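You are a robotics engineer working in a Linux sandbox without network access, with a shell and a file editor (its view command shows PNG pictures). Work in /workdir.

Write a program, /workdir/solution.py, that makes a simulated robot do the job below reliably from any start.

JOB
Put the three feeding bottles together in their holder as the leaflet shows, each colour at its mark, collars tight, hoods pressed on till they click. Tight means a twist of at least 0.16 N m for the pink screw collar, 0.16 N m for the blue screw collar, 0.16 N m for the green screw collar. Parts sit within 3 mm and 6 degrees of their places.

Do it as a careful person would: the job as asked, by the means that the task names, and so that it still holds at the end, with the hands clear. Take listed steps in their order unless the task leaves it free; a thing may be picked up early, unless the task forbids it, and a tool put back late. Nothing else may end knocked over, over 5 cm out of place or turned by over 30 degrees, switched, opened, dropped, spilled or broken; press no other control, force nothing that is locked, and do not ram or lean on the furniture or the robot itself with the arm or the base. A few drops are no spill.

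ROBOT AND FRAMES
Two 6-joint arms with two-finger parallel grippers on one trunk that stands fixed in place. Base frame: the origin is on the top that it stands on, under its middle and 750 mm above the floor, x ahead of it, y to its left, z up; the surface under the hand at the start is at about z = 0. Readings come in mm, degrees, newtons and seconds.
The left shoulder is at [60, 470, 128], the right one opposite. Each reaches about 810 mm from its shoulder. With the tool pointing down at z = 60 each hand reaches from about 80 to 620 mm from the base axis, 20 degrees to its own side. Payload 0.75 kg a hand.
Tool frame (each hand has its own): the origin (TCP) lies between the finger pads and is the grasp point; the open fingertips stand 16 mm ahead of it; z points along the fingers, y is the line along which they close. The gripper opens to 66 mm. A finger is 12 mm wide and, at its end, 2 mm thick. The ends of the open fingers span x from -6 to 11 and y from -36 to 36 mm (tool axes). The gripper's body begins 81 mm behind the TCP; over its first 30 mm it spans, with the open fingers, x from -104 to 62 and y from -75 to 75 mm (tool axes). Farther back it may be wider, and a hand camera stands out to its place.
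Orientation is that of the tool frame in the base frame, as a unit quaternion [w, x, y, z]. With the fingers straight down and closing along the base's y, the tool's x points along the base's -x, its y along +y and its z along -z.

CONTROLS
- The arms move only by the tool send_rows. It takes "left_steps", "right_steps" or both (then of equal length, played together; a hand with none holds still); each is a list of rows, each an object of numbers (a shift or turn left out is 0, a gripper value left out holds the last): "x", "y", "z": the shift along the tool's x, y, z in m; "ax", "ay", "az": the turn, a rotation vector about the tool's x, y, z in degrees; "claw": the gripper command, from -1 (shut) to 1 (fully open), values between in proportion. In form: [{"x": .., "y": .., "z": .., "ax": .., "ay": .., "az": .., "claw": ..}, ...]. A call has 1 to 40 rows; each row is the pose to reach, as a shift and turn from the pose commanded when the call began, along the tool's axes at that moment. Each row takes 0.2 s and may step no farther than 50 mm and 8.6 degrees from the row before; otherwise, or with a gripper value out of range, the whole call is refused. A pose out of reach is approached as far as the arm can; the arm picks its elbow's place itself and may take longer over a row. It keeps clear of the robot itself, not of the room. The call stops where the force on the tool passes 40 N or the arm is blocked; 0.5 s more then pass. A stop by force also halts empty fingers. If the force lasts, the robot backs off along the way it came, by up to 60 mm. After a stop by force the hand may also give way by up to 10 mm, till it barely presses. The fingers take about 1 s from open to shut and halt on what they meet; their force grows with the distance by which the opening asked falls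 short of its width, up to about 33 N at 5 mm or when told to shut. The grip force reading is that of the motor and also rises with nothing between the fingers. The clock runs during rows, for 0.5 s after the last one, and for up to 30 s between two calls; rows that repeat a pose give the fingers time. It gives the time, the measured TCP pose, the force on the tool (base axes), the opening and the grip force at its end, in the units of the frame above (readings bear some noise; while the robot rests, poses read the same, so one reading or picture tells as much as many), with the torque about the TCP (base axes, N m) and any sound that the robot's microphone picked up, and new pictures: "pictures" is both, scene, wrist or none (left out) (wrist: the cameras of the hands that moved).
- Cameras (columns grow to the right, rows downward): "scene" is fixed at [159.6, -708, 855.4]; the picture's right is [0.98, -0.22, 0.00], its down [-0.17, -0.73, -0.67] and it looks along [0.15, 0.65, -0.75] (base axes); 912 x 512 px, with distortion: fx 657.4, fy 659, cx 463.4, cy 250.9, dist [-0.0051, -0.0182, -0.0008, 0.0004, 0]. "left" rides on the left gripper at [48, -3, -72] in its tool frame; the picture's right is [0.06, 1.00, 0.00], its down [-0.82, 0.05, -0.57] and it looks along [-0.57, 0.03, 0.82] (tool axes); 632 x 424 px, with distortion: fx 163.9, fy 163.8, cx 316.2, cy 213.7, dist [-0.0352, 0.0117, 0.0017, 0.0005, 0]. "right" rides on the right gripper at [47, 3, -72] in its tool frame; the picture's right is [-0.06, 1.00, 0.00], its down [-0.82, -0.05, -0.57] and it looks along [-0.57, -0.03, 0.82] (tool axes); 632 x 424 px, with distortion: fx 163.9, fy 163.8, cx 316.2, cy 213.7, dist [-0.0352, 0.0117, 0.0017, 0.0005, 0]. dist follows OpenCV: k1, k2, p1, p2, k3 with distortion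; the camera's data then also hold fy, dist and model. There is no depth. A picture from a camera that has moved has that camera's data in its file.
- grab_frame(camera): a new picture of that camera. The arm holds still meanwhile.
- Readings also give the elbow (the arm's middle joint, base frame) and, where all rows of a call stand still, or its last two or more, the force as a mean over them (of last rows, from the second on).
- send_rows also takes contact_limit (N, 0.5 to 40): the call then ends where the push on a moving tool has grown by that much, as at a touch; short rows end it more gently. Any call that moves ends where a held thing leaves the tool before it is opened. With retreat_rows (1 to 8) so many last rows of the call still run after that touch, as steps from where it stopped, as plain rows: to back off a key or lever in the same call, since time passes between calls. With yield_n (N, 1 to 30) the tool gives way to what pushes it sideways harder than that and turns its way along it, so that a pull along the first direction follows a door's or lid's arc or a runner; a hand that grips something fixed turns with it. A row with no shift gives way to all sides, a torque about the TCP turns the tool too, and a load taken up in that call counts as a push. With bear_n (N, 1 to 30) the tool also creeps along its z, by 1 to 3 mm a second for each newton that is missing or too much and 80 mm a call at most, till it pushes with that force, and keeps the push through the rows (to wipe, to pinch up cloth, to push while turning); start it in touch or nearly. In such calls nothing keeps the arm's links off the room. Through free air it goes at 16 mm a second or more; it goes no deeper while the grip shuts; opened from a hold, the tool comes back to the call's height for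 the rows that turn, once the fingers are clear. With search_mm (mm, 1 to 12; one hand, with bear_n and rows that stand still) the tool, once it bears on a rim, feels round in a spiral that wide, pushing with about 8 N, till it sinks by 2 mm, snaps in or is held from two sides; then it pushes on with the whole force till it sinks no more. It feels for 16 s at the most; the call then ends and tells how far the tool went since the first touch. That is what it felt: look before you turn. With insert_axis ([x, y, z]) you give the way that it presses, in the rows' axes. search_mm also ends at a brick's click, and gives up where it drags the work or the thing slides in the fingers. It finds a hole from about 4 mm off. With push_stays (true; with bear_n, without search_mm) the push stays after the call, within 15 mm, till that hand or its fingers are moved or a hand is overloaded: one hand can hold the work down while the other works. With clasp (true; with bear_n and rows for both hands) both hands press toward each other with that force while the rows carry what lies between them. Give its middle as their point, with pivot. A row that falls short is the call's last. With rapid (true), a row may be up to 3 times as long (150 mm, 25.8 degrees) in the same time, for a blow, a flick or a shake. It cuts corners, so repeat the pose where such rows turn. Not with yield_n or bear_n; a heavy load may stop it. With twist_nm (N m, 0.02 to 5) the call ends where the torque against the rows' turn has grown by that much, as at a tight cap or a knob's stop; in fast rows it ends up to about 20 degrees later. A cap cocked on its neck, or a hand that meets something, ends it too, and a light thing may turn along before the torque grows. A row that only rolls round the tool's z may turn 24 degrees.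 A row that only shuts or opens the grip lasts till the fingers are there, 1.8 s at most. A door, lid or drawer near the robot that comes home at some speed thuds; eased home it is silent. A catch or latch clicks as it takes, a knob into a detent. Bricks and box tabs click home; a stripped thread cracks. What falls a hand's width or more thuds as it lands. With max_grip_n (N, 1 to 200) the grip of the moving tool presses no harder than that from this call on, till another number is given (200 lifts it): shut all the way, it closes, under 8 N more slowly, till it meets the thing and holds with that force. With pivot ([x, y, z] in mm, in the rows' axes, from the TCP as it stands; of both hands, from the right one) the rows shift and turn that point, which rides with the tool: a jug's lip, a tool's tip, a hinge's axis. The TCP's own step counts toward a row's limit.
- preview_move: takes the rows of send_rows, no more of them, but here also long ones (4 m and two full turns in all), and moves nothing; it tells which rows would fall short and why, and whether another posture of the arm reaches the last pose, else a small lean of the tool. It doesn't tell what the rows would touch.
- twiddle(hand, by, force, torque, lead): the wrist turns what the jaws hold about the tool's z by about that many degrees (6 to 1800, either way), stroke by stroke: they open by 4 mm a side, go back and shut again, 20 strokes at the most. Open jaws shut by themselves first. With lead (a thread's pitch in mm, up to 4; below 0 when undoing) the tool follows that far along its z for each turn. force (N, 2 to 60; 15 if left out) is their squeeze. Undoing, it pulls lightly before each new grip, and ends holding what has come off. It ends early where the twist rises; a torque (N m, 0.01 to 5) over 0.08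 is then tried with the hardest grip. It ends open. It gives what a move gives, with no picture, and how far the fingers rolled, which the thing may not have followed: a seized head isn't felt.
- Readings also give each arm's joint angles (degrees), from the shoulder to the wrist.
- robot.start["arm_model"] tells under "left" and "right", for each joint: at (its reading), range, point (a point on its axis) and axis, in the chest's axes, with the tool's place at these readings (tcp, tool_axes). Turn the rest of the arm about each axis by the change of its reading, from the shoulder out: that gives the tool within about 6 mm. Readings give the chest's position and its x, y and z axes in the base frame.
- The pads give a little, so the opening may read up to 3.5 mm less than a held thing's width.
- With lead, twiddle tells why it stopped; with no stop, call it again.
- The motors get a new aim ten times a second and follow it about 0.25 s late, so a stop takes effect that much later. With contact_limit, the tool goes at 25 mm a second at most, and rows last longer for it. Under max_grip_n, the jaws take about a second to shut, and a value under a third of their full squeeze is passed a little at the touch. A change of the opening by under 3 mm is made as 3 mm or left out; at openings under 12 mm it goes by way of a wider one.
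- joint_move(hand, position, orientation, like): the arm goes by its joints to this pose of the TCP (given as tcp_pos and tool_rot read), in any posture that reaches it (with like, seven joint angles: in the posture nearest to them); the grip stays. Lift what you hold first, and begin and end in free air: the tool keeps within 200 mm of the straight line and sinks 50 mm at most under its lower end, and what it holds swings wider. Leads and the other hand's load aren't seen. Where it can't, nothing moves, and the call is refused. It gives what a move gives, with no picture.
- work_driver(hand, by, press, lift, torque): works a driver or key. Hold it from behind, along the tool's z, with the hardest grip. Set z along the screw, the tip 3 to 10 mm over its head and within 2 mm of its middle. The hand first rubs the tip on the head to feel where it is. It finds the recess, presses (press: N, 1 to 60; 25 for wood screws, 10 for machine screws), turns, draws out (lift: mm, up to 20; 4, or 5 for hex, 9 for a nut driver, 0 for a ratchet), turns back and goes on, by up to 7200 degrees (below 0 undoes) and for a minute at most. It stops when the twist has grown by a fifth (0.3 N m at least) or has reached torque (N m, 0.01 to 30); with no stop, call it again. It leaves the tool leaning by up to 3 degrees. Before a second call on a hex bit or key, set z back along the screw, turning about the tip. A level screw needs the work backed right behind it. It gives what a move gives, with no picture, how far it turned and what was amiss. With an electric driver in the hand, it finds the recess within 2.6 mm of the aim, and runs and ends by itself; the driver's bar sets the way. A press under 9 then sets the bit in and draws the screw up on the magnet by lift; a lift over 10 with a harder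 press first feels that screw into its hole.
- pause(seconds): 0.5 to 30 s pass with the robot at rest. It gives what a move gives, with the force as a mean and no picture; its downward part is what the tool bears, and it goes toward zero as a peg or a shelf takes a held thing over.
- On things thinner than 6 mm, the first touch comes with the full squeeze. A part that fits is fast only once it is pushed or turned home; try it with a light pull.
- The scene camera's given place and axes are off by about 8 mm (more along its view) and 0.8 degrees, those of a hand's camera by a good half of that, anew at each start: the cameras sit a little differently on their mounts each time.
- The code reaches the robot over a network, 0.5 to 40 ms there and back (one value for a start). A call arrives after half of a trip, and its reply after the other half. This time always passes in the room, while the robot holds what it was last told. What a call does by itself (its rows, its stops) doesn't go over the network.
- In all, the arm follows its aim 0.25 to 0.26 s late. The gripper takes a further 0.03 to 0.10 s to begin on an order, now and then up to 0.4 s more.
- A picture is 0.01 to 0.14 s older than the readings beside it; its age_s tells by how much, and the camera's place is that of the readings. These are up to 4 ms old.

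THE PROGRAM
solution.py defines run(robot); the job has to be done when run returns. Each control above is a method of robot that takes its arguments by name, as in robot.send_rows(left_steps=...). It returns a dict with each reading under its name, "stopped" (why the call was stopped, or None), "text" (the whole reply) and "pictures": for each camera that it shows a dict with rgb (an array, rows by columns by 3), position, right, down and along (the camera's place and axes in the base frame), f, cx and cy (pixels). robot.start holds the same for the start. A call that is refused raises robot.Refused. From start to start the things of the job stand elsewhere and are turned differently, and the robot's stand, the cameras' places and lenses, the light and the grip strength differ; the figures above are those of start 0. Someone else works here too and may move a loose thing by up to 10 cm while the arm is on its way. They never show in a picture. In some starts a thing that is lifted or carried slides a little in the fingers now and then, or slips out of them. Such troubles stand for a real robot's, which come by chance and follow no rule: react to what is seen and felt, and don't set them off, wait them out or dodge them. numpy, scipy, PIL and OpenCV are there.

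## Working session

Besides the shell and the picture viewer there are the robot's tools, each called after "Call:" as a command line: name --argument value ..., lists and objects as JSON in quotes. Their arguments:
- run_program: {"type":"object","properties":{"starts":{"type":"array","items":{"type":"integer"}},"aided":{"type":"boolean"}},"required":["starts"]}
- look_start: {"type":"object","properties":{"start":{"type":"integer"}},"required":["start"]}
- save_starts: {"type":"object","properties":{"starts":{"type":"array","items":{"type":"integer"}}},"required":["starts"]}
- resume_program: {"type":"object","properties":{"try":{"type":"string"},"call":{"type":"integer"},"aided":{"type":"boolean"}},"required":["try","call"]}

Start 0 reads:
time: 0.0
left_tcp_pos: [346.5, 60.1, 214.2]
left_tool_rot: [-0.005, 0.003, 1.0, 0.008]
left_force: [-0.4, -1.1, -0.5]
left_moment: [0.0, 0.01, -0.01]
left_grip_width: 65.9
left_gripper_force: 0.1
left_joint angles: [55.0, 32.4, 0.0, 45.3, 0.0, 103.5, 54.7]
left_elbow: [180.9, 297.1, 350.3]
right_tcp_pos: [308.1, -173.1, 278.4]
right_tool_rot: [-0.004, -0.001, 1.0, -0.005]
right_force: [0.7, -0.5, -0.1]
right_moment: [-0.02, 0.01, -0.01]
right_grip_width: 65.9
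right_gripper_force: 0.0
right_joint angles: [50.1, 7.0, 0.0, 71.5, 0.1, 102.3, 49.9]
right_elbow: [121.2, -397.0, 419.0]
chest position: [-0.0, -0.0, 128.0]
chest axes: [[1.0, -0.0002, 0.0], [0.0002, 1.0, 0.0], [0.0, 0.0, 1.0]]
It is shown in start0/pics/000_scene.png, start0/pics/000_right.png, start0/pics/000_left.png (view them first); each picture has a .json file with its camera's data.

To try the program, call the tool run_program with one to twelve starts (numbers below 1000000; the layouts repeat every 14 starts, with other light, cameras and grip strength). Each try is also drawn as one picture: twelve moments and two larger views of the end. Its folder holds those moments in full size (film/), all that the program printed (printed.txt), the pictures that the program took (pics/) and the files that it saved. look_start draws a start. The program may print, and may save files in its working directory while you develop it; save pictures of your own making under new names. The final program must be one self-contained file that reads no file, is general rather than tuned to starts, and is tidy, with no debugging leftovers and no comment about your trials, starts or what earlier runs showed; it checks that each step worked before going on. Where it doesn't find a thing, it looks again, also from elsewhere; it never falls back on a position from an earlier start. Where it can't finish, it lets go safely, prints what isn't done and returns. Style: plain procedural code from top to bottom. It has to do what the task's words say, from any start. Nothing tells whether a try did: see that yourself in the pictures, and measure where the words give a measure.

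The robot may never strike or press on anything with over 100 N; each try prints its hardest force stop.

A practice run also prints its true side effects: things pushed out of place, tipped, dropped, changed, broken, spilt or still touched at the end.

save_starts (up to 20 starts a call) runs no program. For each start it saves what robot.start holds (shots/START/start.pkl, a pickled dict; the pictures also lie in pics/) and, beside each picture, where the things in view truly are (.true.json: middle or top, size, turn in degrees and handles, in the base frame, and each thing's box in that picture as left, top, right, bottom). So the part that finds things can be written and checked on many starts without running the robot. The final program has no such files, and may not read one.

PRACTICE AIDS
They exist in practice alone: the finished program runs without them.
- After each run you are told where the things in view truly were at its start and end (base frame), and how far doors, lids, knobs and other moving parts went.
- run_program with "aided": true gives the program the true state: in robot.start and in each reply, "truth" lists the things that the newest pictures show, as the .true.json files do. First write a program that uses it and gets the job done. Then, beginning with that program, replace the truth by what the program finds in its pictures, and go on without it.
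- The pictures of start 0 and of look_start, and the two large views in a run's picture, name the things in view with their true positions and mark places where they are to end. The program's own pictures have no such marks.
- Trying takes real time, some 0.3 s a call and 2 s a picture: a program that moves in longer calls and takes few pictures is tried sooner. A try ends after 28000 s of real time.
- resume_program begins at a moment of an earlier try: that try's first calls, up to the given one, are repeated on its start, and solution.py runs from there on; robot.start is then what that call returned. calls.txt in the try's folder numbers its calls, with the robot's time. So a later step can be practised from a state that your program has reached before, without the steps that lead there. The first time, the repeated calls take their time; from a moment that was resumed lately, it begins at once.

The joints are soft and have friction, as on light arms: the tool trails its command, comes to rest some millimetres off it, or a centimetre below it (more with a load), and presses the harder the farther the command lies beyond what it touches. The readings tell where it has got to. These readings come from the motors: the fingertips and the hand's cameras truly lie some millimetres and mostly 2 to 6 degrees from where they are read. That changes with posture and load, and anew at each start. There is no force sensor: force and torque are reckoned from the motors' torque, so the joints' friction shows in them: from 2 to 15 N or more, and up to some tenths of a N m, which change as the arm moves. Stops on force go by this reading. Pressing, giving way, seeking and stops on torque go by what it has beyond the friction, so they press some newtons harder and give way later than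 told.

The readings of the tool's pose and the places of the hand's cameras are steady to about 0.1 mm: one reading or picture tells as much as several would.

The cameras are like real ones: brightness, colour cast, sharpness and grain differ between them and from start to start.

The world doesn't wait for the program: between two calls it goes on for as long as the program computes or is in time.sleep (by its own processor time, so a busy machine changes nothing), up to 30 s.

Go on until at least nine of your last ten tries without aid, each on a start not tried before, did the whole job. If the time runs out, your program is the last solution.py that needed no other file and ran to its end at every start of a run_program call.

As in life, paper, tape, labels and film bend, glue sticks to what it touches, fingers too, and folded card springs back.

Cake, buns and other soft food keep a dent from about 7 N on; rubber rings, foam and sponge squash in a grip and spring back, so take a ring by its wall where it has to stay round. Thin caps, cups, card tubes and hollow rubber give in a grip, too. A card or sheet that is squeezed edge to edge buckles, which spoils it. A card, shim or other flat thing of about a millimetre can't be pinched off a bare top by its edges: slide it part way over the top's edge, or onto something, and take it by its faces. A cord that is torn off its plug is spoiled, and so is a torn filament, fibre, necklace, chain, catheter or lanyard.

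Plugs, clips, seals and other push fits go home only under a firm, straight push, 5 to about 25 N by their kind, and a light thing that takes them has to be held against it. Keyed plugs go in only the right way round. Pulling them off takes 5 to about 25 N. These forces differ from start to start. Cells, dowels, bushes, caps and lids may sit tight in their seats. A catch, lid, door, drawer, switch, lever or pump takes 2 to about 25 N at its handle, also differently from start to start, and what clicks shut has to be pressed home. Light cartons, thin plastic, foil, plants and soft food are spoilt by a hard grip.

```bash
cd /workdir && ls -laR . | head -50 && cat start0/pics/*.json; nproc; free -g; python3 -c "import sys; print(sys.version)"; pip list 2>/dev/null
```

```text
.:
total 16
drwxr-xr-x  4 agent agent 4096 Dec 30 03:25 .
drwxr-xr-x 22 root  root  4096 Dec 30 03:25 ..
drwxr-xr-x  2 agent agent 4096 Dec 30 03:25 pics
drwxr-xr-x  3 agent agent 4096 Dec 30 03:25 start0

./pics:
total 8
drwxr-xr-x 2 agent agent 4096 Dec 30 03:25 .
drwxr-xr-x 4 agent agent 4096 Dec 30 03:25 ..

./start0:
total 12
drwxr-xr-x 3 agent agent 4096 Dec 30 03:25 .
drwxr-xr-x 4 agent agent 4096 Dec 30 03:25 ..
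drwxr-xr-x 2 agent agent 4096 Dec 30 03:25 pics

./start0/pics:
total 1616
drwxr-xr-x 2 agent agent   4096 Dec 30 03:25 .
drwxr-xr-x 3 agent agent   4096 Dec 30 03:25 ..
-rw-r--r-- 1 agent agent    269 Jan  1  1970 000_left.json
-rw-r--r-- 1 agent agent 431824 Jan  1  1970 000_left.png
-rw-r--r-- 1 agent agent    275 Jan  1  1970 000_right.json
-rw-r--r-- 1 agent agent 433574 Jan  1  1970 000_right.png
-rw-r--r-- 1 agent agent    276 Jan  1  1970 000_scene.json
-rw-r--r-- 1 agent agent 763994 Jan  1  1970 000_scene.png
{"position": [299.2, 56.0, 285.9], "right": [-0.053, 0.9984, 0.0156], "down": [0.8234, 0.0348, 0.5664], "along": [0.565, 0.0429, -0.824], "f": 163.9, "cx": 316.2, "cy": 213.7, "fy": 163.8, "dist": [-0.0352, 0.0117, 0.0017, 0.0005, 0], "model": "radial", "age_s": 0.028}{"position": [261.4, -169.9, 350.6], "right": [0.0581, 0.9983, -0.0113], "down": [0.8223, -0.0416, 0.5676], "along": [0.566, -0.0423, -0.8233], "f": 163.9, "cx": 316.2, "cy": 213.7, "fy": 163.8, "dist": [-0.0352, 0.0117, 0.0017, 0.0005, 0], "model": "radial", "age_s": 0.034}{"position": [159.6, -708.0, 855.4], "right": [0.9751, -0.2219, 0.0], "down": [-0.1655, -0.7273, -0.6661], "along": [0.1478, 0.6495, -0.7459], "f": 657.4, "cx": 463.4, "cy": 250.9, "fy": 659.0, "dist": [-0.0051, -0.0182, -0.0008, 0.0004, 0], "model": "radial", "age_s": 0.042}2
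               total        used        free      shared  buff/cache   available
Mem:               3           0           3           0           0           3
Swap:              0           0           0
3.13.15 (main, Aug  5 2026, 12:25:43) [GCC 15.3.0]
```

View /workdir/start0/pics/000_scene.png

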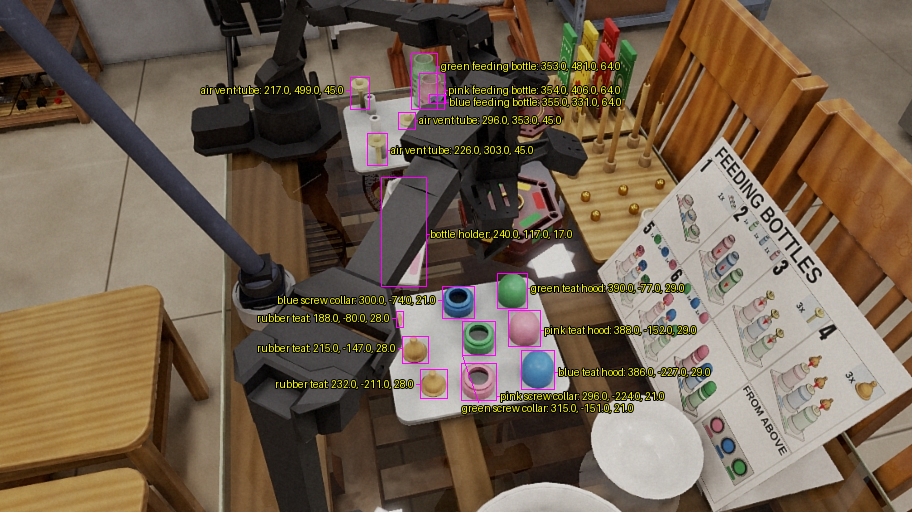

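View /workdir/start0/pics/000_right.png

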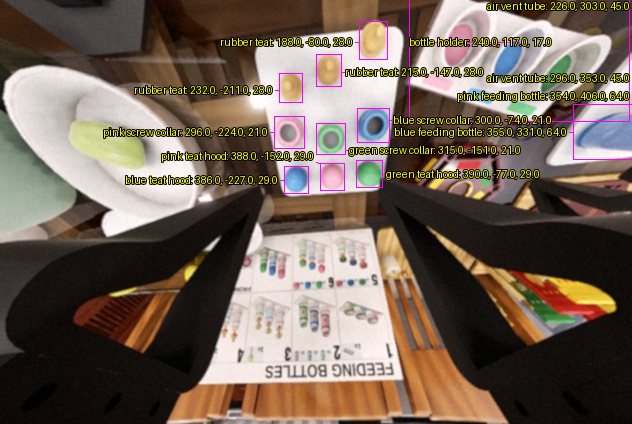

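View /workdir/start0/pics/000_left.png

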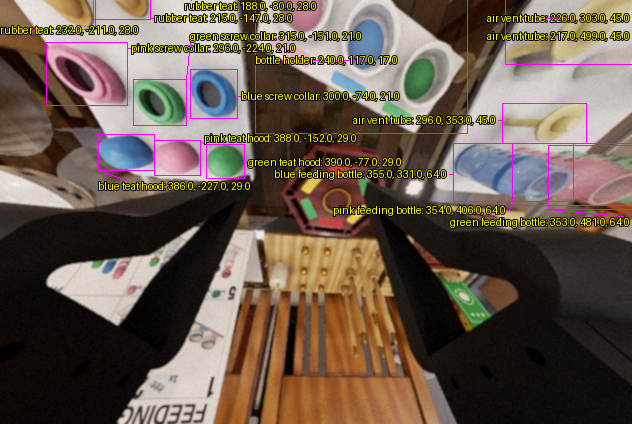

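Call:
save_starts --starts '[0,1,2,3,4,5,6,7,8,9,10,11,12,13]'

```text
shots/0: start.pkl, pics/000_scene.true.json, pics/000_right.true.json, pics/000_left.true.json
shots/1: start.pkl, pics/000_scene.true.json, pics/000_right.true.json, pics/000_left.true.json
shots/2: start.pkl, pics/000_scene.true.json, pics/000_right.true.json, pics/000_left.true.json
shots/3: start.pkl, pics/000_scene.true.json, pics/000_right.true.json, pics/000_left.true.json
shots/4: start.pkl, pics/000_scene.true.json, pics/000_right.true.json, pics/000_left.true.json
shots/5: start.pkl, pics/000_scene.true.json, pics/000_right.true.json, pics/000_left.true.json
shots/6: start.pkl, pics/000_scene.true.json, pics/000_right.true.json, pics/000_left.true.json
shots/7: start.pkl, pics/000_scene.true.json, pics/000_right.true.json, pics/000_left.true.json
shots/8: start.pkl, pics/000_scene.true.json, pics/000_right.true.json, pics/000_left.true.json
shots/9: start.pkl, pics/000_scene.true.json, pics/000_right.true.json, pics/000_left.true.json
shots/10: start.pkl, pics/000_scene.true.json, pics/000_right.true.json, pics/000_left.true.json
shots/11: start.pkl, pics/000_scene.true.json, pics/000_right.true.json, pics/000_left.true.json
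shots/12: start.pkl, pics/000_scene.true.json, pics/000_right.true.json, pics/000_left.true.json
shots/13: start.pkl, pics/000_scene.true.json, pics/000_right.true.json, pics/000_left.true.json
```

```bash
cd /workdir && ls -R shots | head -40; python3 -c "
import numpy, scipy, PIL, cv2
print(numpy.__version__, scipy.__version__, PIL.__version__, cv2.__version__)
import pkgutil
print([m.name for m in pkgutil.iter_modules() if 'site-packages' in str(m.module_finder)])
"; which gcc g++ cc
```

```text
shots:
0
1
10
11
12
13
2
3
4
5
6
7
8
9

shots/0:
pics
start.pkl

shots/0/pics:
000_left.json
000_left.png
000_left.true.json
000_right.json
000_right.png
000_right.true.json
000_scene.json
000_scene.png
000_scene.true.json

shots/1:
pics
start.pkl

shots/1/pics:
000_left.json
000_left.png
000_left.true.json
000_right.json
2.3.5 1.16.1 12.3.0 4.12.0
['OpenGL', 'PIL', 'absl', 'etils', 'fsspec', 'glfw', 'importlib_resources', 'mujoco', 'numpy', 'scipy', 'typing_extensions', 'zipp']which: no gcc in (/usr/local/sbin:/usr/local/bin:/usr/sbin:/usr/bin:/sbin:/bin)
which: no g++ in (/usr/local/sbin:/usr/local/bin:/usr/sbin:/usr/bin:/sbin:/bin)
which: no cc in (/usr/local/sbin:/usr/local/bin:/usr/sbin:/usr/bin:/sbin:/bin)
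```

```bash
cd /workdir && cat shots/0/pics/000_scene.true.json; echo; python3 -c "
import pickle, numpy as np
s=pickle.load(open('shots/0/start.pkl','rb'))
def show(o,ind=0):
    if isinstance(o,dict):
        for k,v in o.items():
            if isinstance(v,dict):
                print(' '*ind+str(k)+':'); show(v,ind+2)
            elif isinstance(v,np.ndarray) and v.size>20: print(' '*ind+str(k),v.shape,v.dtype)
            else: print(' '*ind+str(k),repr(v))
show(s)
"
```

```text
{"time_s": 0.0, "things": [{"name": "bottle holder", "centre": [240.0, 117.0, 17.0], "size": [250.0, 94.0, 33.0], "yaw": 71.0, "tilt": 0, "foot_top_z": [0.0, 33.0], "box": [381, 177, 426, 286]}, {"name": "pink feeding bottle", "centre": [354.0, 406.0, 64.0], "size": [52.0, 52.0, 112.0], "yaw": -89.0, "tilt": 0, "foot_top_z": [8.0, 120.0], "box": [419, 73, 444, 109]}, {"name": "air vent tube", "centre": [296.0, 353.0, 45.0], "size": [39.0, 39.0, 74.0], "yaw": 175.0, "tilt": 0, "foot_top_z": [8.0, 82.0], "box": [398, 112, 415, 129]}, {"name": "rubber teat", "centre": [188.0, -80.0, 28.0], "size": [38.0, 38.0, 39.0], "yaw": -19.0, "tilt": 0, "foot_top_z": [8.0, 47.0], "box": [396, 311, 403, 327]}, {"name": "blue feeding bottle", "centre": [355.0, 331.0, 64.0], "size": [52.0, 52.0, 112.0], "yaw": -89.0, "tilt": 0, "foot_top_z": [8.0, 120.0], "box": [429, 94, 445, 103]}, {"name": "air vent tube", "centre": [217.0, 499.0, 45.0], "size": [39.0, 39.0, 74.0], "yaw": -38.0, "tilt": 0, "foot_top_z": [8.0, 82.0], "box": [350, 77, 369, 109]}, {"name": "rubber teat", "centre": [215.0, -147.0, 28.0], "size": [38.0, 38.0, 39.0], "yaw": -91.0, "tilt": 0, "foot_top_z": [8.0, 47.0], "box": [402, 336, 428, 363]}, {"name": "green feeding bottle", "centre": [353.0, 481.0, 64.0], "size": [52.0, 52.0, 112.0], "yaw":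 -89.0, "tilt": 0, "foot_top_z": [8.0, 120.0], "box": [411, 53, 437, 109]}, {"name": "air vent tube", "centre": [226.0, 303.0, 45.0], "size": [39.0, 39.0, 74.0], "yaw": 56.0, "tilt": 0, "foot_top_z": [8.0, 82.0], "box": [367, 133, 387, 165]}, {"name": "rubber teat", "centre": [232.0, -211.0, 28.0], "size": [38.0, 38.0, 39.0], "yaw": -179.0, "tilt": 0, "foot_top_z": [8.0, 47.0], "box": [420, 369, 447, 398]}, {"name": "pink screw collar", "centre": [296.0, -224.0, 21.0], "size": [49.0, 49.0, 25.0], "yaw": -91.0, "tilt": 0, "foot_top_z": [8.0, 33.0], "box": [461, 363, 496, 400]}, {"name": "pink teat hood", "centre": [388.0, -152.0, 29.0], "size": [48.0, 48.0, 42.0], "yaw": -91.0, "tilt": 0, "foot_top_z": [8.0, 51.0], "box": [508, 310, 540, 346]}, {"name": "blue screw collar", "centre": [300.0, -74.0, 21.0], "size": [49.0, 49.0, 25.0], "yaw": -91.0, "tilt": 0, "foot_top_z": [8.0, 33.0], "box": [442, 286, 474, 318]}, {"name": "blue teat hood", "centre": [386.0, -227.0, 29.0], "size": [48.0, 48.0, 42.0], "yaw": -91.0, "tilt": 0, "foot_top_z": [8.0, 51.0], "box": [521, 350, 554, 389]}, {"name": "green screw collar", "centre": [315.0, -151.0, 21.0], "size": [49.0, 49.0, 25.0], "yaw": -2.0, "tilt": 0, "foot_top_z": [8.0, 33.0], "box": [462, 321, 495, 355]}, {"name": "green teat hood", "centre": [390.0, -77.0, 29.0], "size": [48.0, 48.0, 42.0], "yaw": -91.0, "tilt": 0, "foot_top_z": [8.0, 51.0], "box": [497, 273, 527, 308]}]}
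stopped None
text 'time: 0.0\nleft_tcp_pos: [346.5, 60.1, 214.2]\nleft_tool_rot: [-0.005, 0.003, 1.0, 0.008]\nleft_force: [-0.4, -1.1, -0.5]\nleft_moment: [0.0, 0.01, -0.01]\nleft_grip_width: 65.9\nleft_gripper_force: 0.1\nleft_joint angles: [55.0, 32.4, 0.0, 45.3, 0.0, 103.5, 54.7]\nleft_elbow: [180.9, 297.1, 350.3]\nright_tcp_pos: [308.1, -173.1, 278.4]\nright_tool_rot: [-0.004, -0.001, 1.0, -0.005]\nright_force: [0.7, -0.5, -0.1]\nright_moment: [-0.02, 0.01, -0.01]\nright_grip_width: 65.9\nright_gripper_force: 0.0\nright_joint angles: [50.1, 7.0, 0.0, 71.5, 0.1, 102.3, 49.9]\nright_elbow: [121.2, -397.0, 419.0]\nchest position: [-0.0, -0.0, 128.0]\nchest axes: [[1.0, -0.0002, 0.0], [0.0002, 1.0, 0.0], [0.0, 0.0, 1.0]]'
time 0.0
left_tcp_pos [346.5, 60.1, 214.2]
left_tool_rot [-0.005, 0.003, 1.0, 0.008]
left_force [-0.4, -1.1, -0.5]
left_moment [0.0, 0.01, -0.01]
left_grip_width 65.9
left_gripper_force 0.1
left_joint angles [55.0, 32.4, 0.0, 45.3, 0.0, 103.5, 54.7]
left_elbow [180.9, 297.1, 350.3]
right_tcp_pos [308.1, -173.1, 278.4]
right_tool_rot [-0.004, -0.001, 1.0, -0.005]
right_force [0.7, -0.5, -0.1]
right_moment [-0.02, 0.01, -0.01]
right_grip_width 65.9
right_gripper_force 0.0
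right_joint angles [50.1, 7.0, 0.0, 71.5, 0.1, 102.3, 49.9]
right_elbow [121.2, -397.0, 419.0]
chest position [-0.0, -0.0, 128.0]
chest axes [[1.0, -0.0002, 0.0], [0.0002, 1.0, 0.0], [0.0, 0.0, 1.0]]
pictures:
  scene:
    position array([ 159.6, -708. ,  855.4])
    right array([ 0.9751, -0.2219,  0.    ])
    down array([-0.1655, -0.7273, -0.6661])
    along array([ 0.1478,  0.6495, -0.7459])
    f 657.4
    cx 463.4
    cy 250.9
    fy 659.0
    dist array([-0.0051, -0.0182, -0.0008,  0.0004,  0.    ])
    model 'radial'
    age_s 0.042
    rgb (512, 912, 3) uint8
  right:
    position array([ 261.4, -169.9,  350.6])
    right array([ 0.0581,  0.9983, -0.0113])
    down array([ 0.8223, -0.0416,  0.5676])
    along array([ 0.566 , -0.0423, -0.8233])
    f 163.9
    cx 316.2
    cy 213.7
    fy 163.8
    dist array([-0.0352,  0.0117,  0.0017,  0.0005,  0.    ])
    model 'radial'
    age_s 0.034
    rgb (424, 632, 3) uint8
  left:
    position array([299.2,  56. , 285.9])
    right array([-0.053 ,  0.9984,  0.0156])
    down array([0.8234, 0.0348, 0.5664])
    along array([ 0.565 ,  0.0429, -0.824 ])
    f 163.9
    cx 316.2
    cy 213.7
    fy 163.8
    dist array([-0.0352,  0.0117,  0.0017,  0.0005,  0.    ])
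    model 'radial'
    age_s 0.028
    rgb (424, 632, 3) uint8
arm_model:
  left:
    at [55.05, 32.36, 0.0, 45.26, 0.03, 103.47, 54.66]
    range [[-175.0, 175.0], [-104.0, 70.0], [0.0, 0.0], [2.0, 178.0], [-175.0, 175.0], [-105.0, 126.0], [-175.0, 175.0]]
    point [[60.0, 470.0, -48.0], [60.0, 470.0, 0.0], [60.0, 470.0, 0.0], [180.8, 297.2, 221.6], [292.7, 137.1, 264.5], [348.7, 57.0, 285.9], [347.5, 58.6, 181.2]]
    axis [[0.0, 0.0, -1.0], [0.8196, 0.5729, 0.0], [0.0, 0.0, 0.0], [0.8196, 0.5729, 0.0], [-0.5596, 0.8006, -0.2144], [0.8197, 0.5728, -0.0004], [0.0113, -0.0154, 0.9998]]
    slides [False, False, False, False, False, False, False]
    tcp [346.5, 60.1, 86.2]
    tool_axes [[-0.9999, 0.006, 0.0106], [0.0062, 0.9999, 0.0153], [-0.0105, 0.0154, -0.9998]]
  right:
    at [50.1, 7.02, 0.0, 71.52, 0.06, 102.26, 49.93]
    range [[-175.0, 175.0], [-104.0, 70.0], [0.0, 0.0], [2.0, 178.0], [-175.0, 175.0], [-105.0, 126.0], [-175.0, 175.0]]
    point [[60.0, -470.0, -48.0], [60.0, -470.0, 0.0], [60.0, -470.0, 0.0], [121.4, -396.5, 290.5], [247.2, -246.1, 330.2], [310.0, -170.9, 350.1], [309.0, -172.0, 245.4]]
    axis [[0.0, 0.0, 1.0], [-0.7672, 0.6414, 0.0], [0.0, 0.0, 0.0], [-0.7672, 0.6414, 0.0], [0.6286, 0.7519, 0.1987], [-0.7673, 0.6412, 0.001], [-0.0097, -0.0101, -0.9999]]
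    slides [False, False, False, False, False, False, False]
    tcp [308.2, -173.0, 150.4]
    tool_axes [[-1.0, -0.0024, 0.0089], [-0.0025, 0.9999, -0.0101], [-0.0089, -0.0101, -0.9999]]
```

```bash
cd /workdir && mkdir -p view && python3 -c "
import cv2, numpy as np
for k,grp in enumerate([[0,1,2,3],[4,5,6,7],[8,9,10,11],[12,13,0,0]]):
    ims=[cv2.imread(f'shots/{i}/pics/000_scene.png') for i in grp]
    cv2.imwrite(f'view/scenes{k}.png',np.vstack([np.hstack(ims[:2]),np.hstack(ims[2:])]))
"
```

```text
(no output)
```

View /workdir/view/scenes0.png

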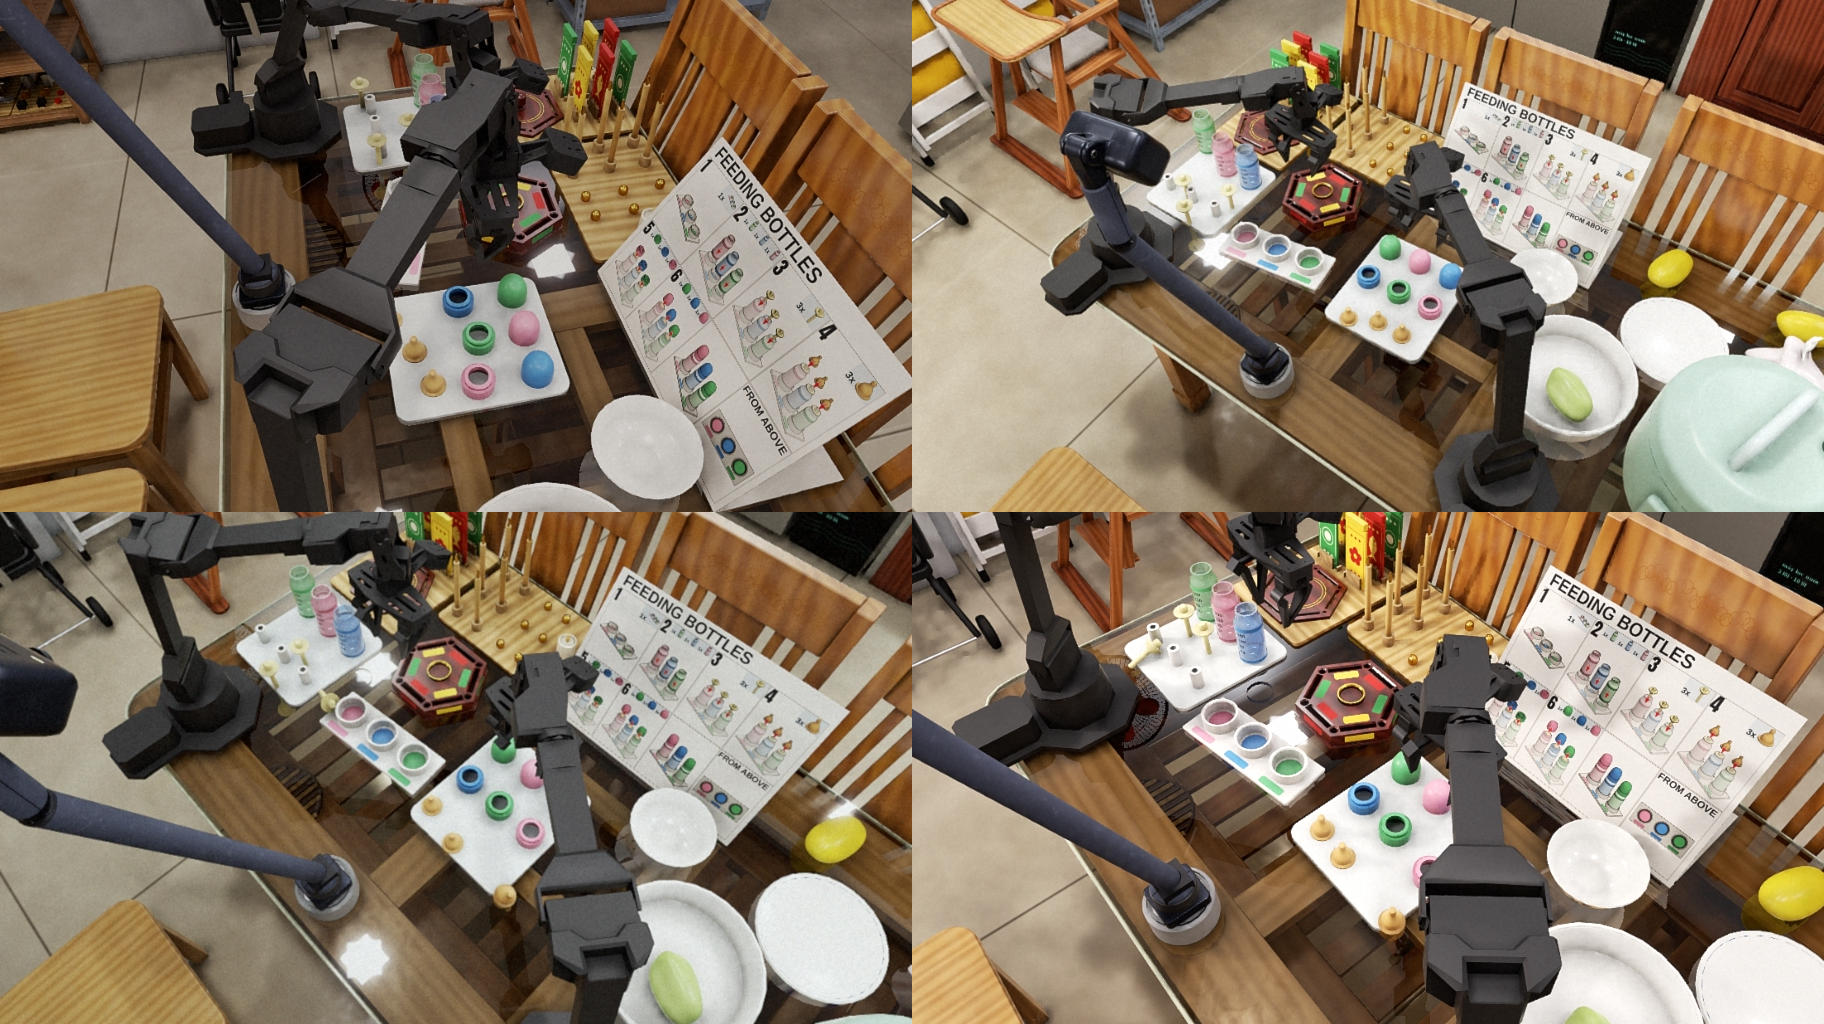

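View /workdir/view/scenes1.png

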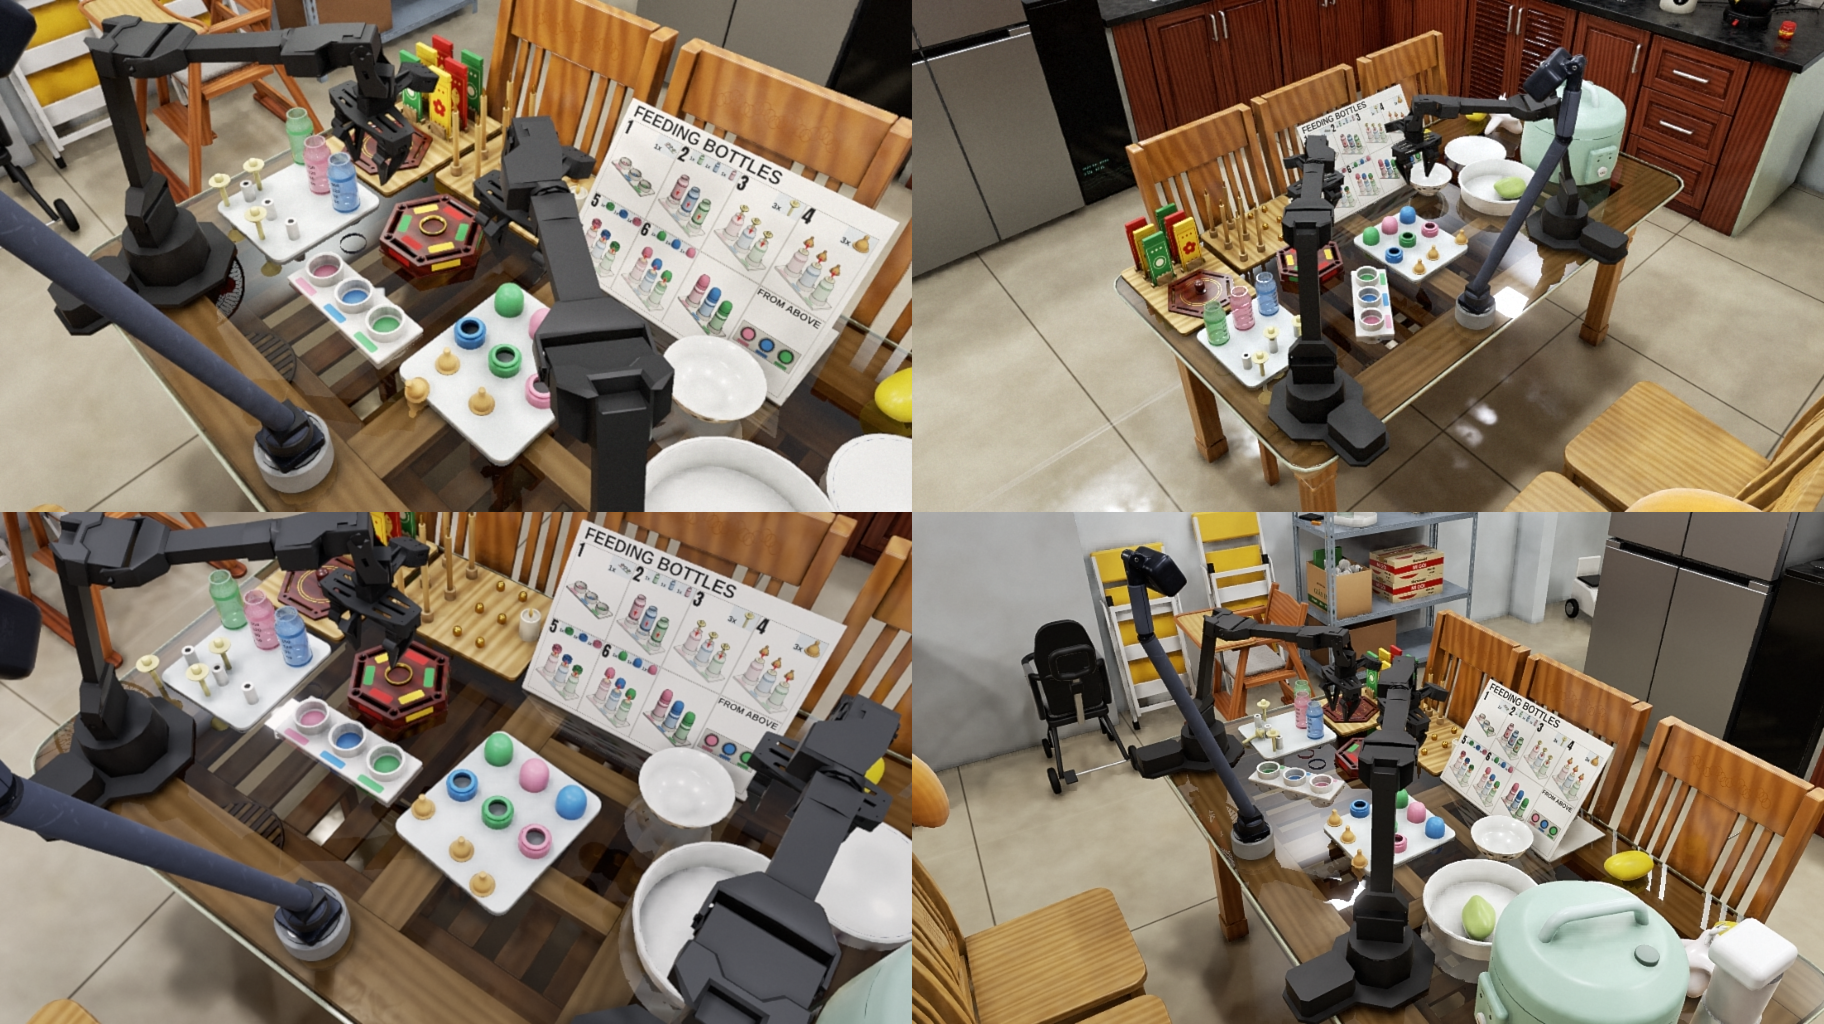

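View /workdir/view/scenes2.png

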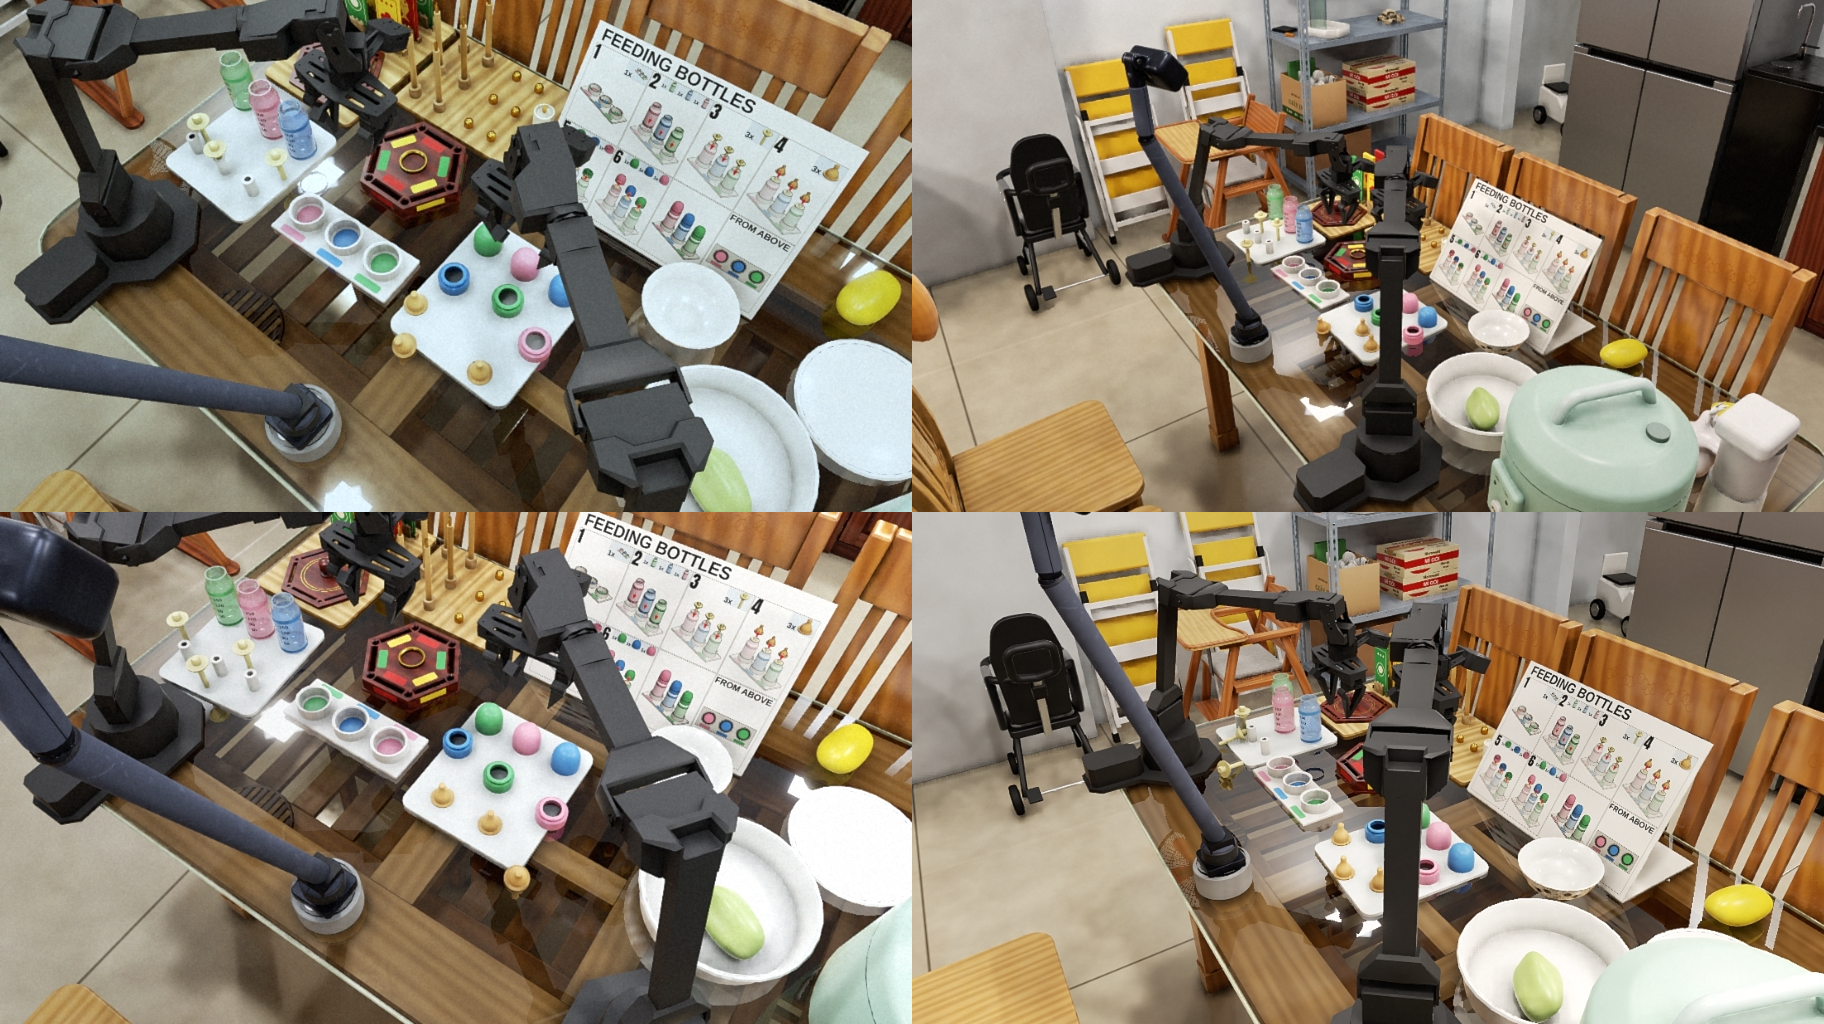

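```bash
cd /workdir && cat > truthtab.py <<'EOF'
import json, sys, pickle
import numpy as np
def things(i):
    out={}
    for c in ['scene','left','right']:
        for t in json.load(open(f'shots/{i}/pics/000_{c}.true.json'))['things']:
            out[(t['name'],tuple(t['centre']))]=t
    return sorted(out.values(),key=lambda t:(t['name'].split()[-1],t['name']))
if __name__=='__main__':
  for i in map(int,sys.argv[1:]):
    s=pickle.load(open(f'shots/{i}/start.pkl','rb'))
    print('---',i,'L',s['left_tcp_pos'],'R',s['right_tcp_pos'],'cam',s['pictures']['scene']['position'],'sh',s['arm_model']['left']['point'][1],s['arm_model']['right']['point'][1],s['chest position'])
    line=''
    last=None
    for t in things(i):
        k=t['name'].split()[-1]
        if k!=last and line: print(line); line=''
        if k!=last: line=k+': '
        last=k
        line+='%s %s y%d t%d | '%(t['name'][0] if k in('bottle','collar','hood') else '',[int(v) for v in t['centre']],t['yaw'],t['tilt'])
    print(line)
EOF
python3 truthtab.py 0 1 2 3 4 5 6 7 8 9 10 11 12 13
```

```text
--- 0 L [346.5, 60.1, 214.2] R [308.1, -173.1, 278.4] cam [ 159.6 -708.   855.4] sh [60.0, 470.0, 0.0] [60.0, -470.0, 0.0] [-0.0, -0.0, 128.0]
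bottle: b [355, 331, 64] y-89 t0 | g [353, 481, 64] y-89 t0 | p [354, 406, 64] y-89 t0 | 
collar: b [300, -74, 21] y-91 t0 | g [315, -151, 21] y-2 t0 | p [296, -224, 21] y-91 t0 | 
holder:  [240, 117, 17] y71 t0 | 
hood: b [386, -227, 29] y-91 t0 | g [390, -77, 29] y-91 t0 | p [388, -152, 29] y-91 t0 | 
teat:  [188, -80, 28] y-19 t0 |  [215, -147, 28] y-91 t0 |  [232, -211, 28] y-179 t0 | 
tube:  [296, 353, 45] y175 t0 |  [217, 499, 45] y-38 t0 |  [226, 303, 45] y56 t0 | 
--- 1 L [320.3, 147.6, 235.1] R [322.0, -143.6, 214.4] cam [-406.6 -542.  1195.2] sh [60.0, 470.0, 0.0] [60.0, -470.0, 0.0] [-0.1, 0.1, 128.0]
bottle: b [370, 370, 64] y-90 t0 | g [403, 540, 64] y-102 t0 | p [370, 445, 64] y-90 t0 | 
collar: b [298, -29, 21] y-87 t0 | g [302, -103, 21] y-87 t0 | p [307, -178, 21] y-87 t0 | 
holder:  [238, 179, 17] y-81 t0 | 
hood: b [397, -173, 29] y-87 t0 | g [388, -23, 29] y-87 t0 | p [392, -98, 29] y-87 t0 | 
teat:  [193, -53, 28] y-78 t0 |  [220, -108, 28] y-87 t0 |  [222, -165, 28] y173 t0 | 
tube:  [249, 461, 45] y99 t0 |  [193, 401, 45] y-91 t0 |  [285, 354, 45] y-21 t0 | 
--- 2 L [316.6, 155.9, 253.6] R [331.4, -121.0, 214.7] cam [ -50.7 -402.5 1006.4] sh [60.0, 470.0, 0.0] [60.0, -470.0, 0.0] [0.1, 0.1, 128.1]
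bottle: b [361, 377, 64] y-91 t0 | g [364, 526, 64] y-91 t0 | p [362, 451, 64] y-91 t0 | 
collar: b [315, -20, 21] y-90 t0 | g [315, -95, 21] y-90 t0 | p [315, -170, 21] y-90 t0 | 
holder:  [256, 164, 17] y-85 t0 | 
hood: b [405, -170, 29] y-90 t0 | g [405, -20, 29] y-90 t0 | p [405, -95, 29] y-90 t0 | 
teat:  [231, -7, 28] y-20 t0 |  [208, -85, 28] y44 t0 |  [206, -220, 25] y-67 t18 | 
tube:  [265, 412, 45] y-173 t0 |  [189, 410, 45] y168 t0 |  [239, 309, 19] y100 t66 | 
--- 3 L [311.8, 166.3, 288.3] R [317.5, -153.6, 214.8] cam [ -83.5 -504.6  916.7] sh [60.0, 470.0, 0.0] [60.0, -470.0, 0.0] [0.1, 0.0, 128.1]
bottle: b [370, 370, 64] y-90 t0 | g [370, 520, 64] y-90 t0 | p [370, 445, 64] y-90 t0 | 
collar: b [315, -20, 21] y-90 t0 | g [315, -95, 21] y-90 t0 | p [303, -185, 21] y100 t0 | 
holder:  [242, 186, 17] y-81 t0 | 
hood: b [405, -170, 29] y-90 t0 | g [405, -20, 29] y-90 t0 | p [405, -95, 29] y-90 t0 | 
teat:  [232, -20, 28] y-90 t0 |  [226, -78, 28] y-79 t0 |  [214, -203, 28] y161 t0 | 
tube:  [309, 429, 45] y81 t0 |  [307, 494, 45] y106 t0 |  [211, 493, 20] y89 t73 | 
--- 4 L [304.4, 179.3, 241.4] R [340.2, -93.0, 213.7] cam [-167.6 -510.8  859.2] sh [60.0, 470.0, 0.0] [60.0, -470.0, 0.0] [-0.0, -0.0, 127.8]
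bottle: b [370, 370, 64] y-90 t0 | g [400, 547, 64] y11 t0 | p [370, 445, 64] y-90 t0 | 
collar: b [315, -20, 21] y-90 t0 | g [315, -95, 21] y-90 t0 | p [315, -170, 21] y-90 t0 | 
holder:  [227, 168, 17] y-91 t0 | 
hood: b [405, -170, 29] y-90 t0 | g [405, -20, 29] y-90 t0 | p [405, -95, 29] y-90 t0 | 
teat:  [253, -34, 28] y-25 t0 |  [182, -36, 26] y72 t24 |  [240, -120, 28] y-173 t0 | 
tube:  [208, 533, 45] y31 t0 |  [205, 405, 45] y-135 t0 |  [279, 529, 45] y124 t0 | 
--- 5 L [371.0, 190.5, 215.6] R [331.5, -120.3, 215.3] cam [-770.6 1064.5 1217.7] sh [60.0, 470.0, 0.0] [60.0, -470.0, 0.0] [0.1, 0.2, 127.9]
bottle: b [370, 370, 64] y-90 t0 | g [370, 520, 64] y-90 t0 | p [370, 445, 64] y-90 t0 | 
collar: b [302, -11, 21] y4 t0 | g [326, -89, 21] y179 t0 | p [315, -170, 21] y-90 t0 | 
holder:  [215, 156, 17] y-39 t0 | 
hood: b [405, -170, 29] y-90 t0 | g [405, -20, 29] y-90 t0 | p [405, -95, 29] y-90 t0 | 
teat:  [216, -23, 28] y151 t0 |  [232, -95, 28] y-90 t0 |  [224, -205, 28] y-53 t0 | 
tube:  [203, 511, 45] y-100 t0 |  [250, 445, 45] y-90 t0 |  [234, 374, 45] y30 t0 | 
--- 6 L [329.9, 124.1, 214.2] R [394.9, -470.5, 208.8] cam [-184.8 -393.   955. ] sh [60.0, 470.0, 0.0] [60.0, -470.0, 0.0] [0.0, -0.1, 127.8]
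bottle: b [370, 370, 64] y-90 t0 | g [372, 535, 64] y128 t0 | p [370, 445, 64] y-90 t0 | 
collar: b [309, -41, 21] y-98 t0 | g [299, -116, 21] y-98 t0 | p [289, -190, 21] y-98 t0 | 
holder:  [268, 167, 17] y-91 t0 | 
hood: b [378, -202, 29] y-98 t0 | g [398, -53, 29] y-98 t0 | p [388, -128, 29] y-98 t0 | 
teat:  [242, -13, 28] y48 t0 |  [217, -105, 28] y-98 t0 |  [188, -162, 28] y-109 t0 | 
tube:  [213, 444, 45] y-15 t0 |  [279, 459, 45] y-75 t0 |  [181, 539, 37] y-58 t0 | 
--- 7 L [326.0, 134.0, 215.4] R [313.6, -162.2, 258.9] cam [ -456.8 -1263.1  1068.8] sh [60.0, 470.0, 0.0] [60.0, -470.0, 0.0] [0.0, 0.2, 127.9]
bottle: b [370, 370, 64] y-90 t0 | g [405, 516, 64] y-94 t0 | p [370, 445, 64] y-90 t0 | 
collar: b [283, -28, 21] y80 t0 | g [302, -127, 21] y-88 t0 | p [285, -192, 21] y92 t0 | 
holder:  [212, 190, 17] y124 t0 | 
hood: b [394, -199, 29] y-88 t0 | g [390, -49, 29] y-88 t0 | p [392, -124, 29] y-88 t0 | 
teat:  [208, -30, 28] y-58 t0 |  [202, -105, 28] y-141 t0 |  [180, -195, 28] y-152 t0 | 
tube:  [282, 540, 45] y119 t0 |  [203, 453, 18] y64 t70 |  [228, 359, 45] y173 t0 | 
--- 8 L [316.5, 155.2, 240.7] R [327.2, -130.0, 214.3] cam [-102.8 -377.5  997.6] sh [60.0, 470.0, 0.0] [60.0, -470.0, 0.0] [0.1, -0.2, 128.0]
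bottle: b [358, 367, 64] y-91 t0 | g [376, 535, 64] y-117 t0 | p [359, 442, 64] y-91 t0 | 
collar: b [315, -20, 21] y-90 t0 | g [336, -111, 21] y-176 t0 | p [302, -187, 21] y97 t0 | 
holder:  [259, 171, 17] y-88 t0 | 
hood: b [405, -170, 29] y-90 t0 | g [405, -20, 29] y-90 t0 | p [405, -95, 29] y-90 t0 | 
teat:  [246, 2, 28] y-17 t0 |  [177, -29, 24] y138 t17 |  [218, -147, 28] y-32 t0 | 
tube:  [262, 515, 45] y-139 t0 |  [239, 444, 45] y-91 t0 |  [291, 347, 45] y135 t0 | 
--- 9 L [330.8, 121.7, 214.6] R [320.4, -148.5, 270.0] cam [ -530.  -1239.1  1043. ] sh [60.0, 470.0, 0.0] [60.0, -470.0, 0.0] [-0.2, -0.0, 127.9]
bottle: b [370, 370, 64] y-90 t0 | g [372, 550, 64] y-106 t0 | p [370, 445, 64] y-90 t0 | 
collar: b [315, -20, 21] y-90 t0 | g [315, -95, 21] y-90 t0 | p [335, -199, 21] y-34 t0 | 
holder:  [261, 166, 17] y-86 t0 | 
hood: b [405, -170, 29] y-90 t0 | g [405, -20, 29] y-90 t0 | p [405, -95, 29] y-90 t0 | 
teat:  [176, -36, 24] y-25 t17 |  [251, -106, 28] y-169 t0 |  [232, -170, 28] y-90 t0 | 
tube:  [288, 491, 45] y-125 t0 |  [181, 372, 37] y151 t0 |  [305, 418, 45] y11 t0 | 
--- 10 L [325.0, 137.3, 261.2] R [329.8, -125.3, 241.4] cam [-235.7 -381.7  949.3] sh [60.0, 470.0, 0.0] [60.0, -470.0, 0.0] [0.0, 0.1, 128.0]
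bottle: b [361, 387, 64] y-84 t0 | g [346, 536, 64] y-84 t0 | p [354, 461, 64] y-84 t0 | 
collar: b [335, -2, 21] y62 t0 | g [315, -95, 21] y-90 t0 | p [303, -200, 21] y-53 t0 | 
holder:  [273, 172, 17] y90 t0 | 
hood: b [405, -170, 29] y-90 t0 | g [405, -20, 29] y-90 t0 | p [405, -95, 29] y-90 t0 | 
teat:  [237, -38, 28] y101 t0 |  [237, -128, 28] y-165 t0 |  [179, -213, 24] y109 t15 | 
tube:  [253, 558, 45] y55 t0 |  [195, 448, 45] y-30 t0 |  [268, 409, 45] y64 t0 | 
--- 11 L [324.2, 138.9, 214.4] R [315.9, -157.6, 273.0] cam [-274.8 -966.8  823. ] sh [60.0, 470.0, 0.0] [60.0, -470.0, 0.0] [-0.1, -0.1, 128.0]
bottle: b [370, 370, 64] y-90 t0 | g [370, 520, 64] y-90 t0 | p [338, 448, 64] y-77 t0 | 
collar: b [298, -44, 21] y-94 t0 | g [293, -119, 21] y-94 t0 | p [306, -191, 21] y82 t0 | 
holder:  [239, 192, 17] y-90 t0 | 
hood: b [378, -200, 29] y-94 t0 | g [388, -50, 29] y-94 t0 | p [383, -125, 29] y-94 t0 | 
teat:  [232, -17, 28] y14 t0 |  [187, -106, 28] y-85 t0 |  [224, -169, 28] y167 t0 | 
tube:  [207, 464, 19] y166 t72 |  [248, 488, 45] y-151 t0 |  [156, 350, 13] y59 t76 | 
--- 12 L [328.1, 129.3, 214.4] R [335.6, -105.9, 214.3] cam [ 173.4 -663.   841.7] sh [60.0, 470.0, 0.0] [60.0, -470.0, 0.0] [0.0, -0.1, 128.1]
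bottle: b [351, 376, 64] y-92 t0 | g [368, 555, 64] y-24 t0 | p [354, 451, 64] y-92 t0 | 
collar: b [315, -20, 21] y-90 t0 | g [315, -95, 21] y-90 t0 | p [315, -170, 21] y-90 t0 | 
holder:  [270, 175, 17] y-90 t0 | 
hood: b [405, -170, 29] y-90 t0 | g [405, -20, 29] y-90 t0 | p [405, -95, 29] y-90 t0 | 
teat:  [209, 10, 28] y119 t0 |  [240, -67, 28] y39 t0 |  [254, -202, 28] y-13 t0 | 
tube:  [242, 549, 45] y24 t0 |  [252, 473, 45] y5 t0 |  [191, 356, 45] y107 t0 | 
--- 13 L [337.8, 100.7, 214.7] R [395.8, -470.8, 208.2] cam [  74.5 -547.1  944.8] sh [60.0, 470.0, 0.0] [60.0, -470.0, 0.0] [0.2, 0.0, 128.1]
bottle: b [370, 370, 64] y-90 t0 | g [331, 549, 64] y-66 t0 | p [370, 445, 64] y-90 t0 | 
collar: b [315, -20, 21] y-90 t0 | g [315, -95, 21] y-90 t0 | p [298, -182, 21] y0 t0 | 
holder:  [276, 178, 17] y-90 t0 | 
hood: b [405, -170, 29] y-90 t0 | g [405, -20, 29] y-90 t0 | p [405, -95, 29] y-90 t0 | 
teat:  [232, -20, 28] y-90 t0 |  [240, -111, 28] y106 t0 |  [215, -218, 25] y81 t20 | 
tube:  [289, 343, 45] y17 t0 |  [227, 342, 45] y102 t0 |  [192, 435, 45] y103 t0 | 
```

```bash
cd /workdir && python3 -c "
import cv2, numpy as np
im=cv2.imread('shots/0/pics/000_scene.png')
src=np.float32([[724,137],[930,410],[712,520],[597,272]])
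dst=np.float32([[0,0],[1500,0],[1500,1000],[0,1000]])
H=cv2.getPerspectiveTransform(src,dst)
cv2.imwrite('view/leaf.png',cv2.warpPerspective(im,H,(1500,1000),flags=cv2.INTER_CUBIC))
a=cv2.imread('shots/3/pics/000_scene.png')[30:310,190:480]
b=cv2.imread('shots/4/pics/000_scene.png')[90:370,190:480]
cv2.imwrite('view/crop.png',cv2.resize(np.hstack([a,b]),None,fx=3,fy=3,interpolation=cv2.INTER_CUBIC))
"
```

```text
(no output)
```

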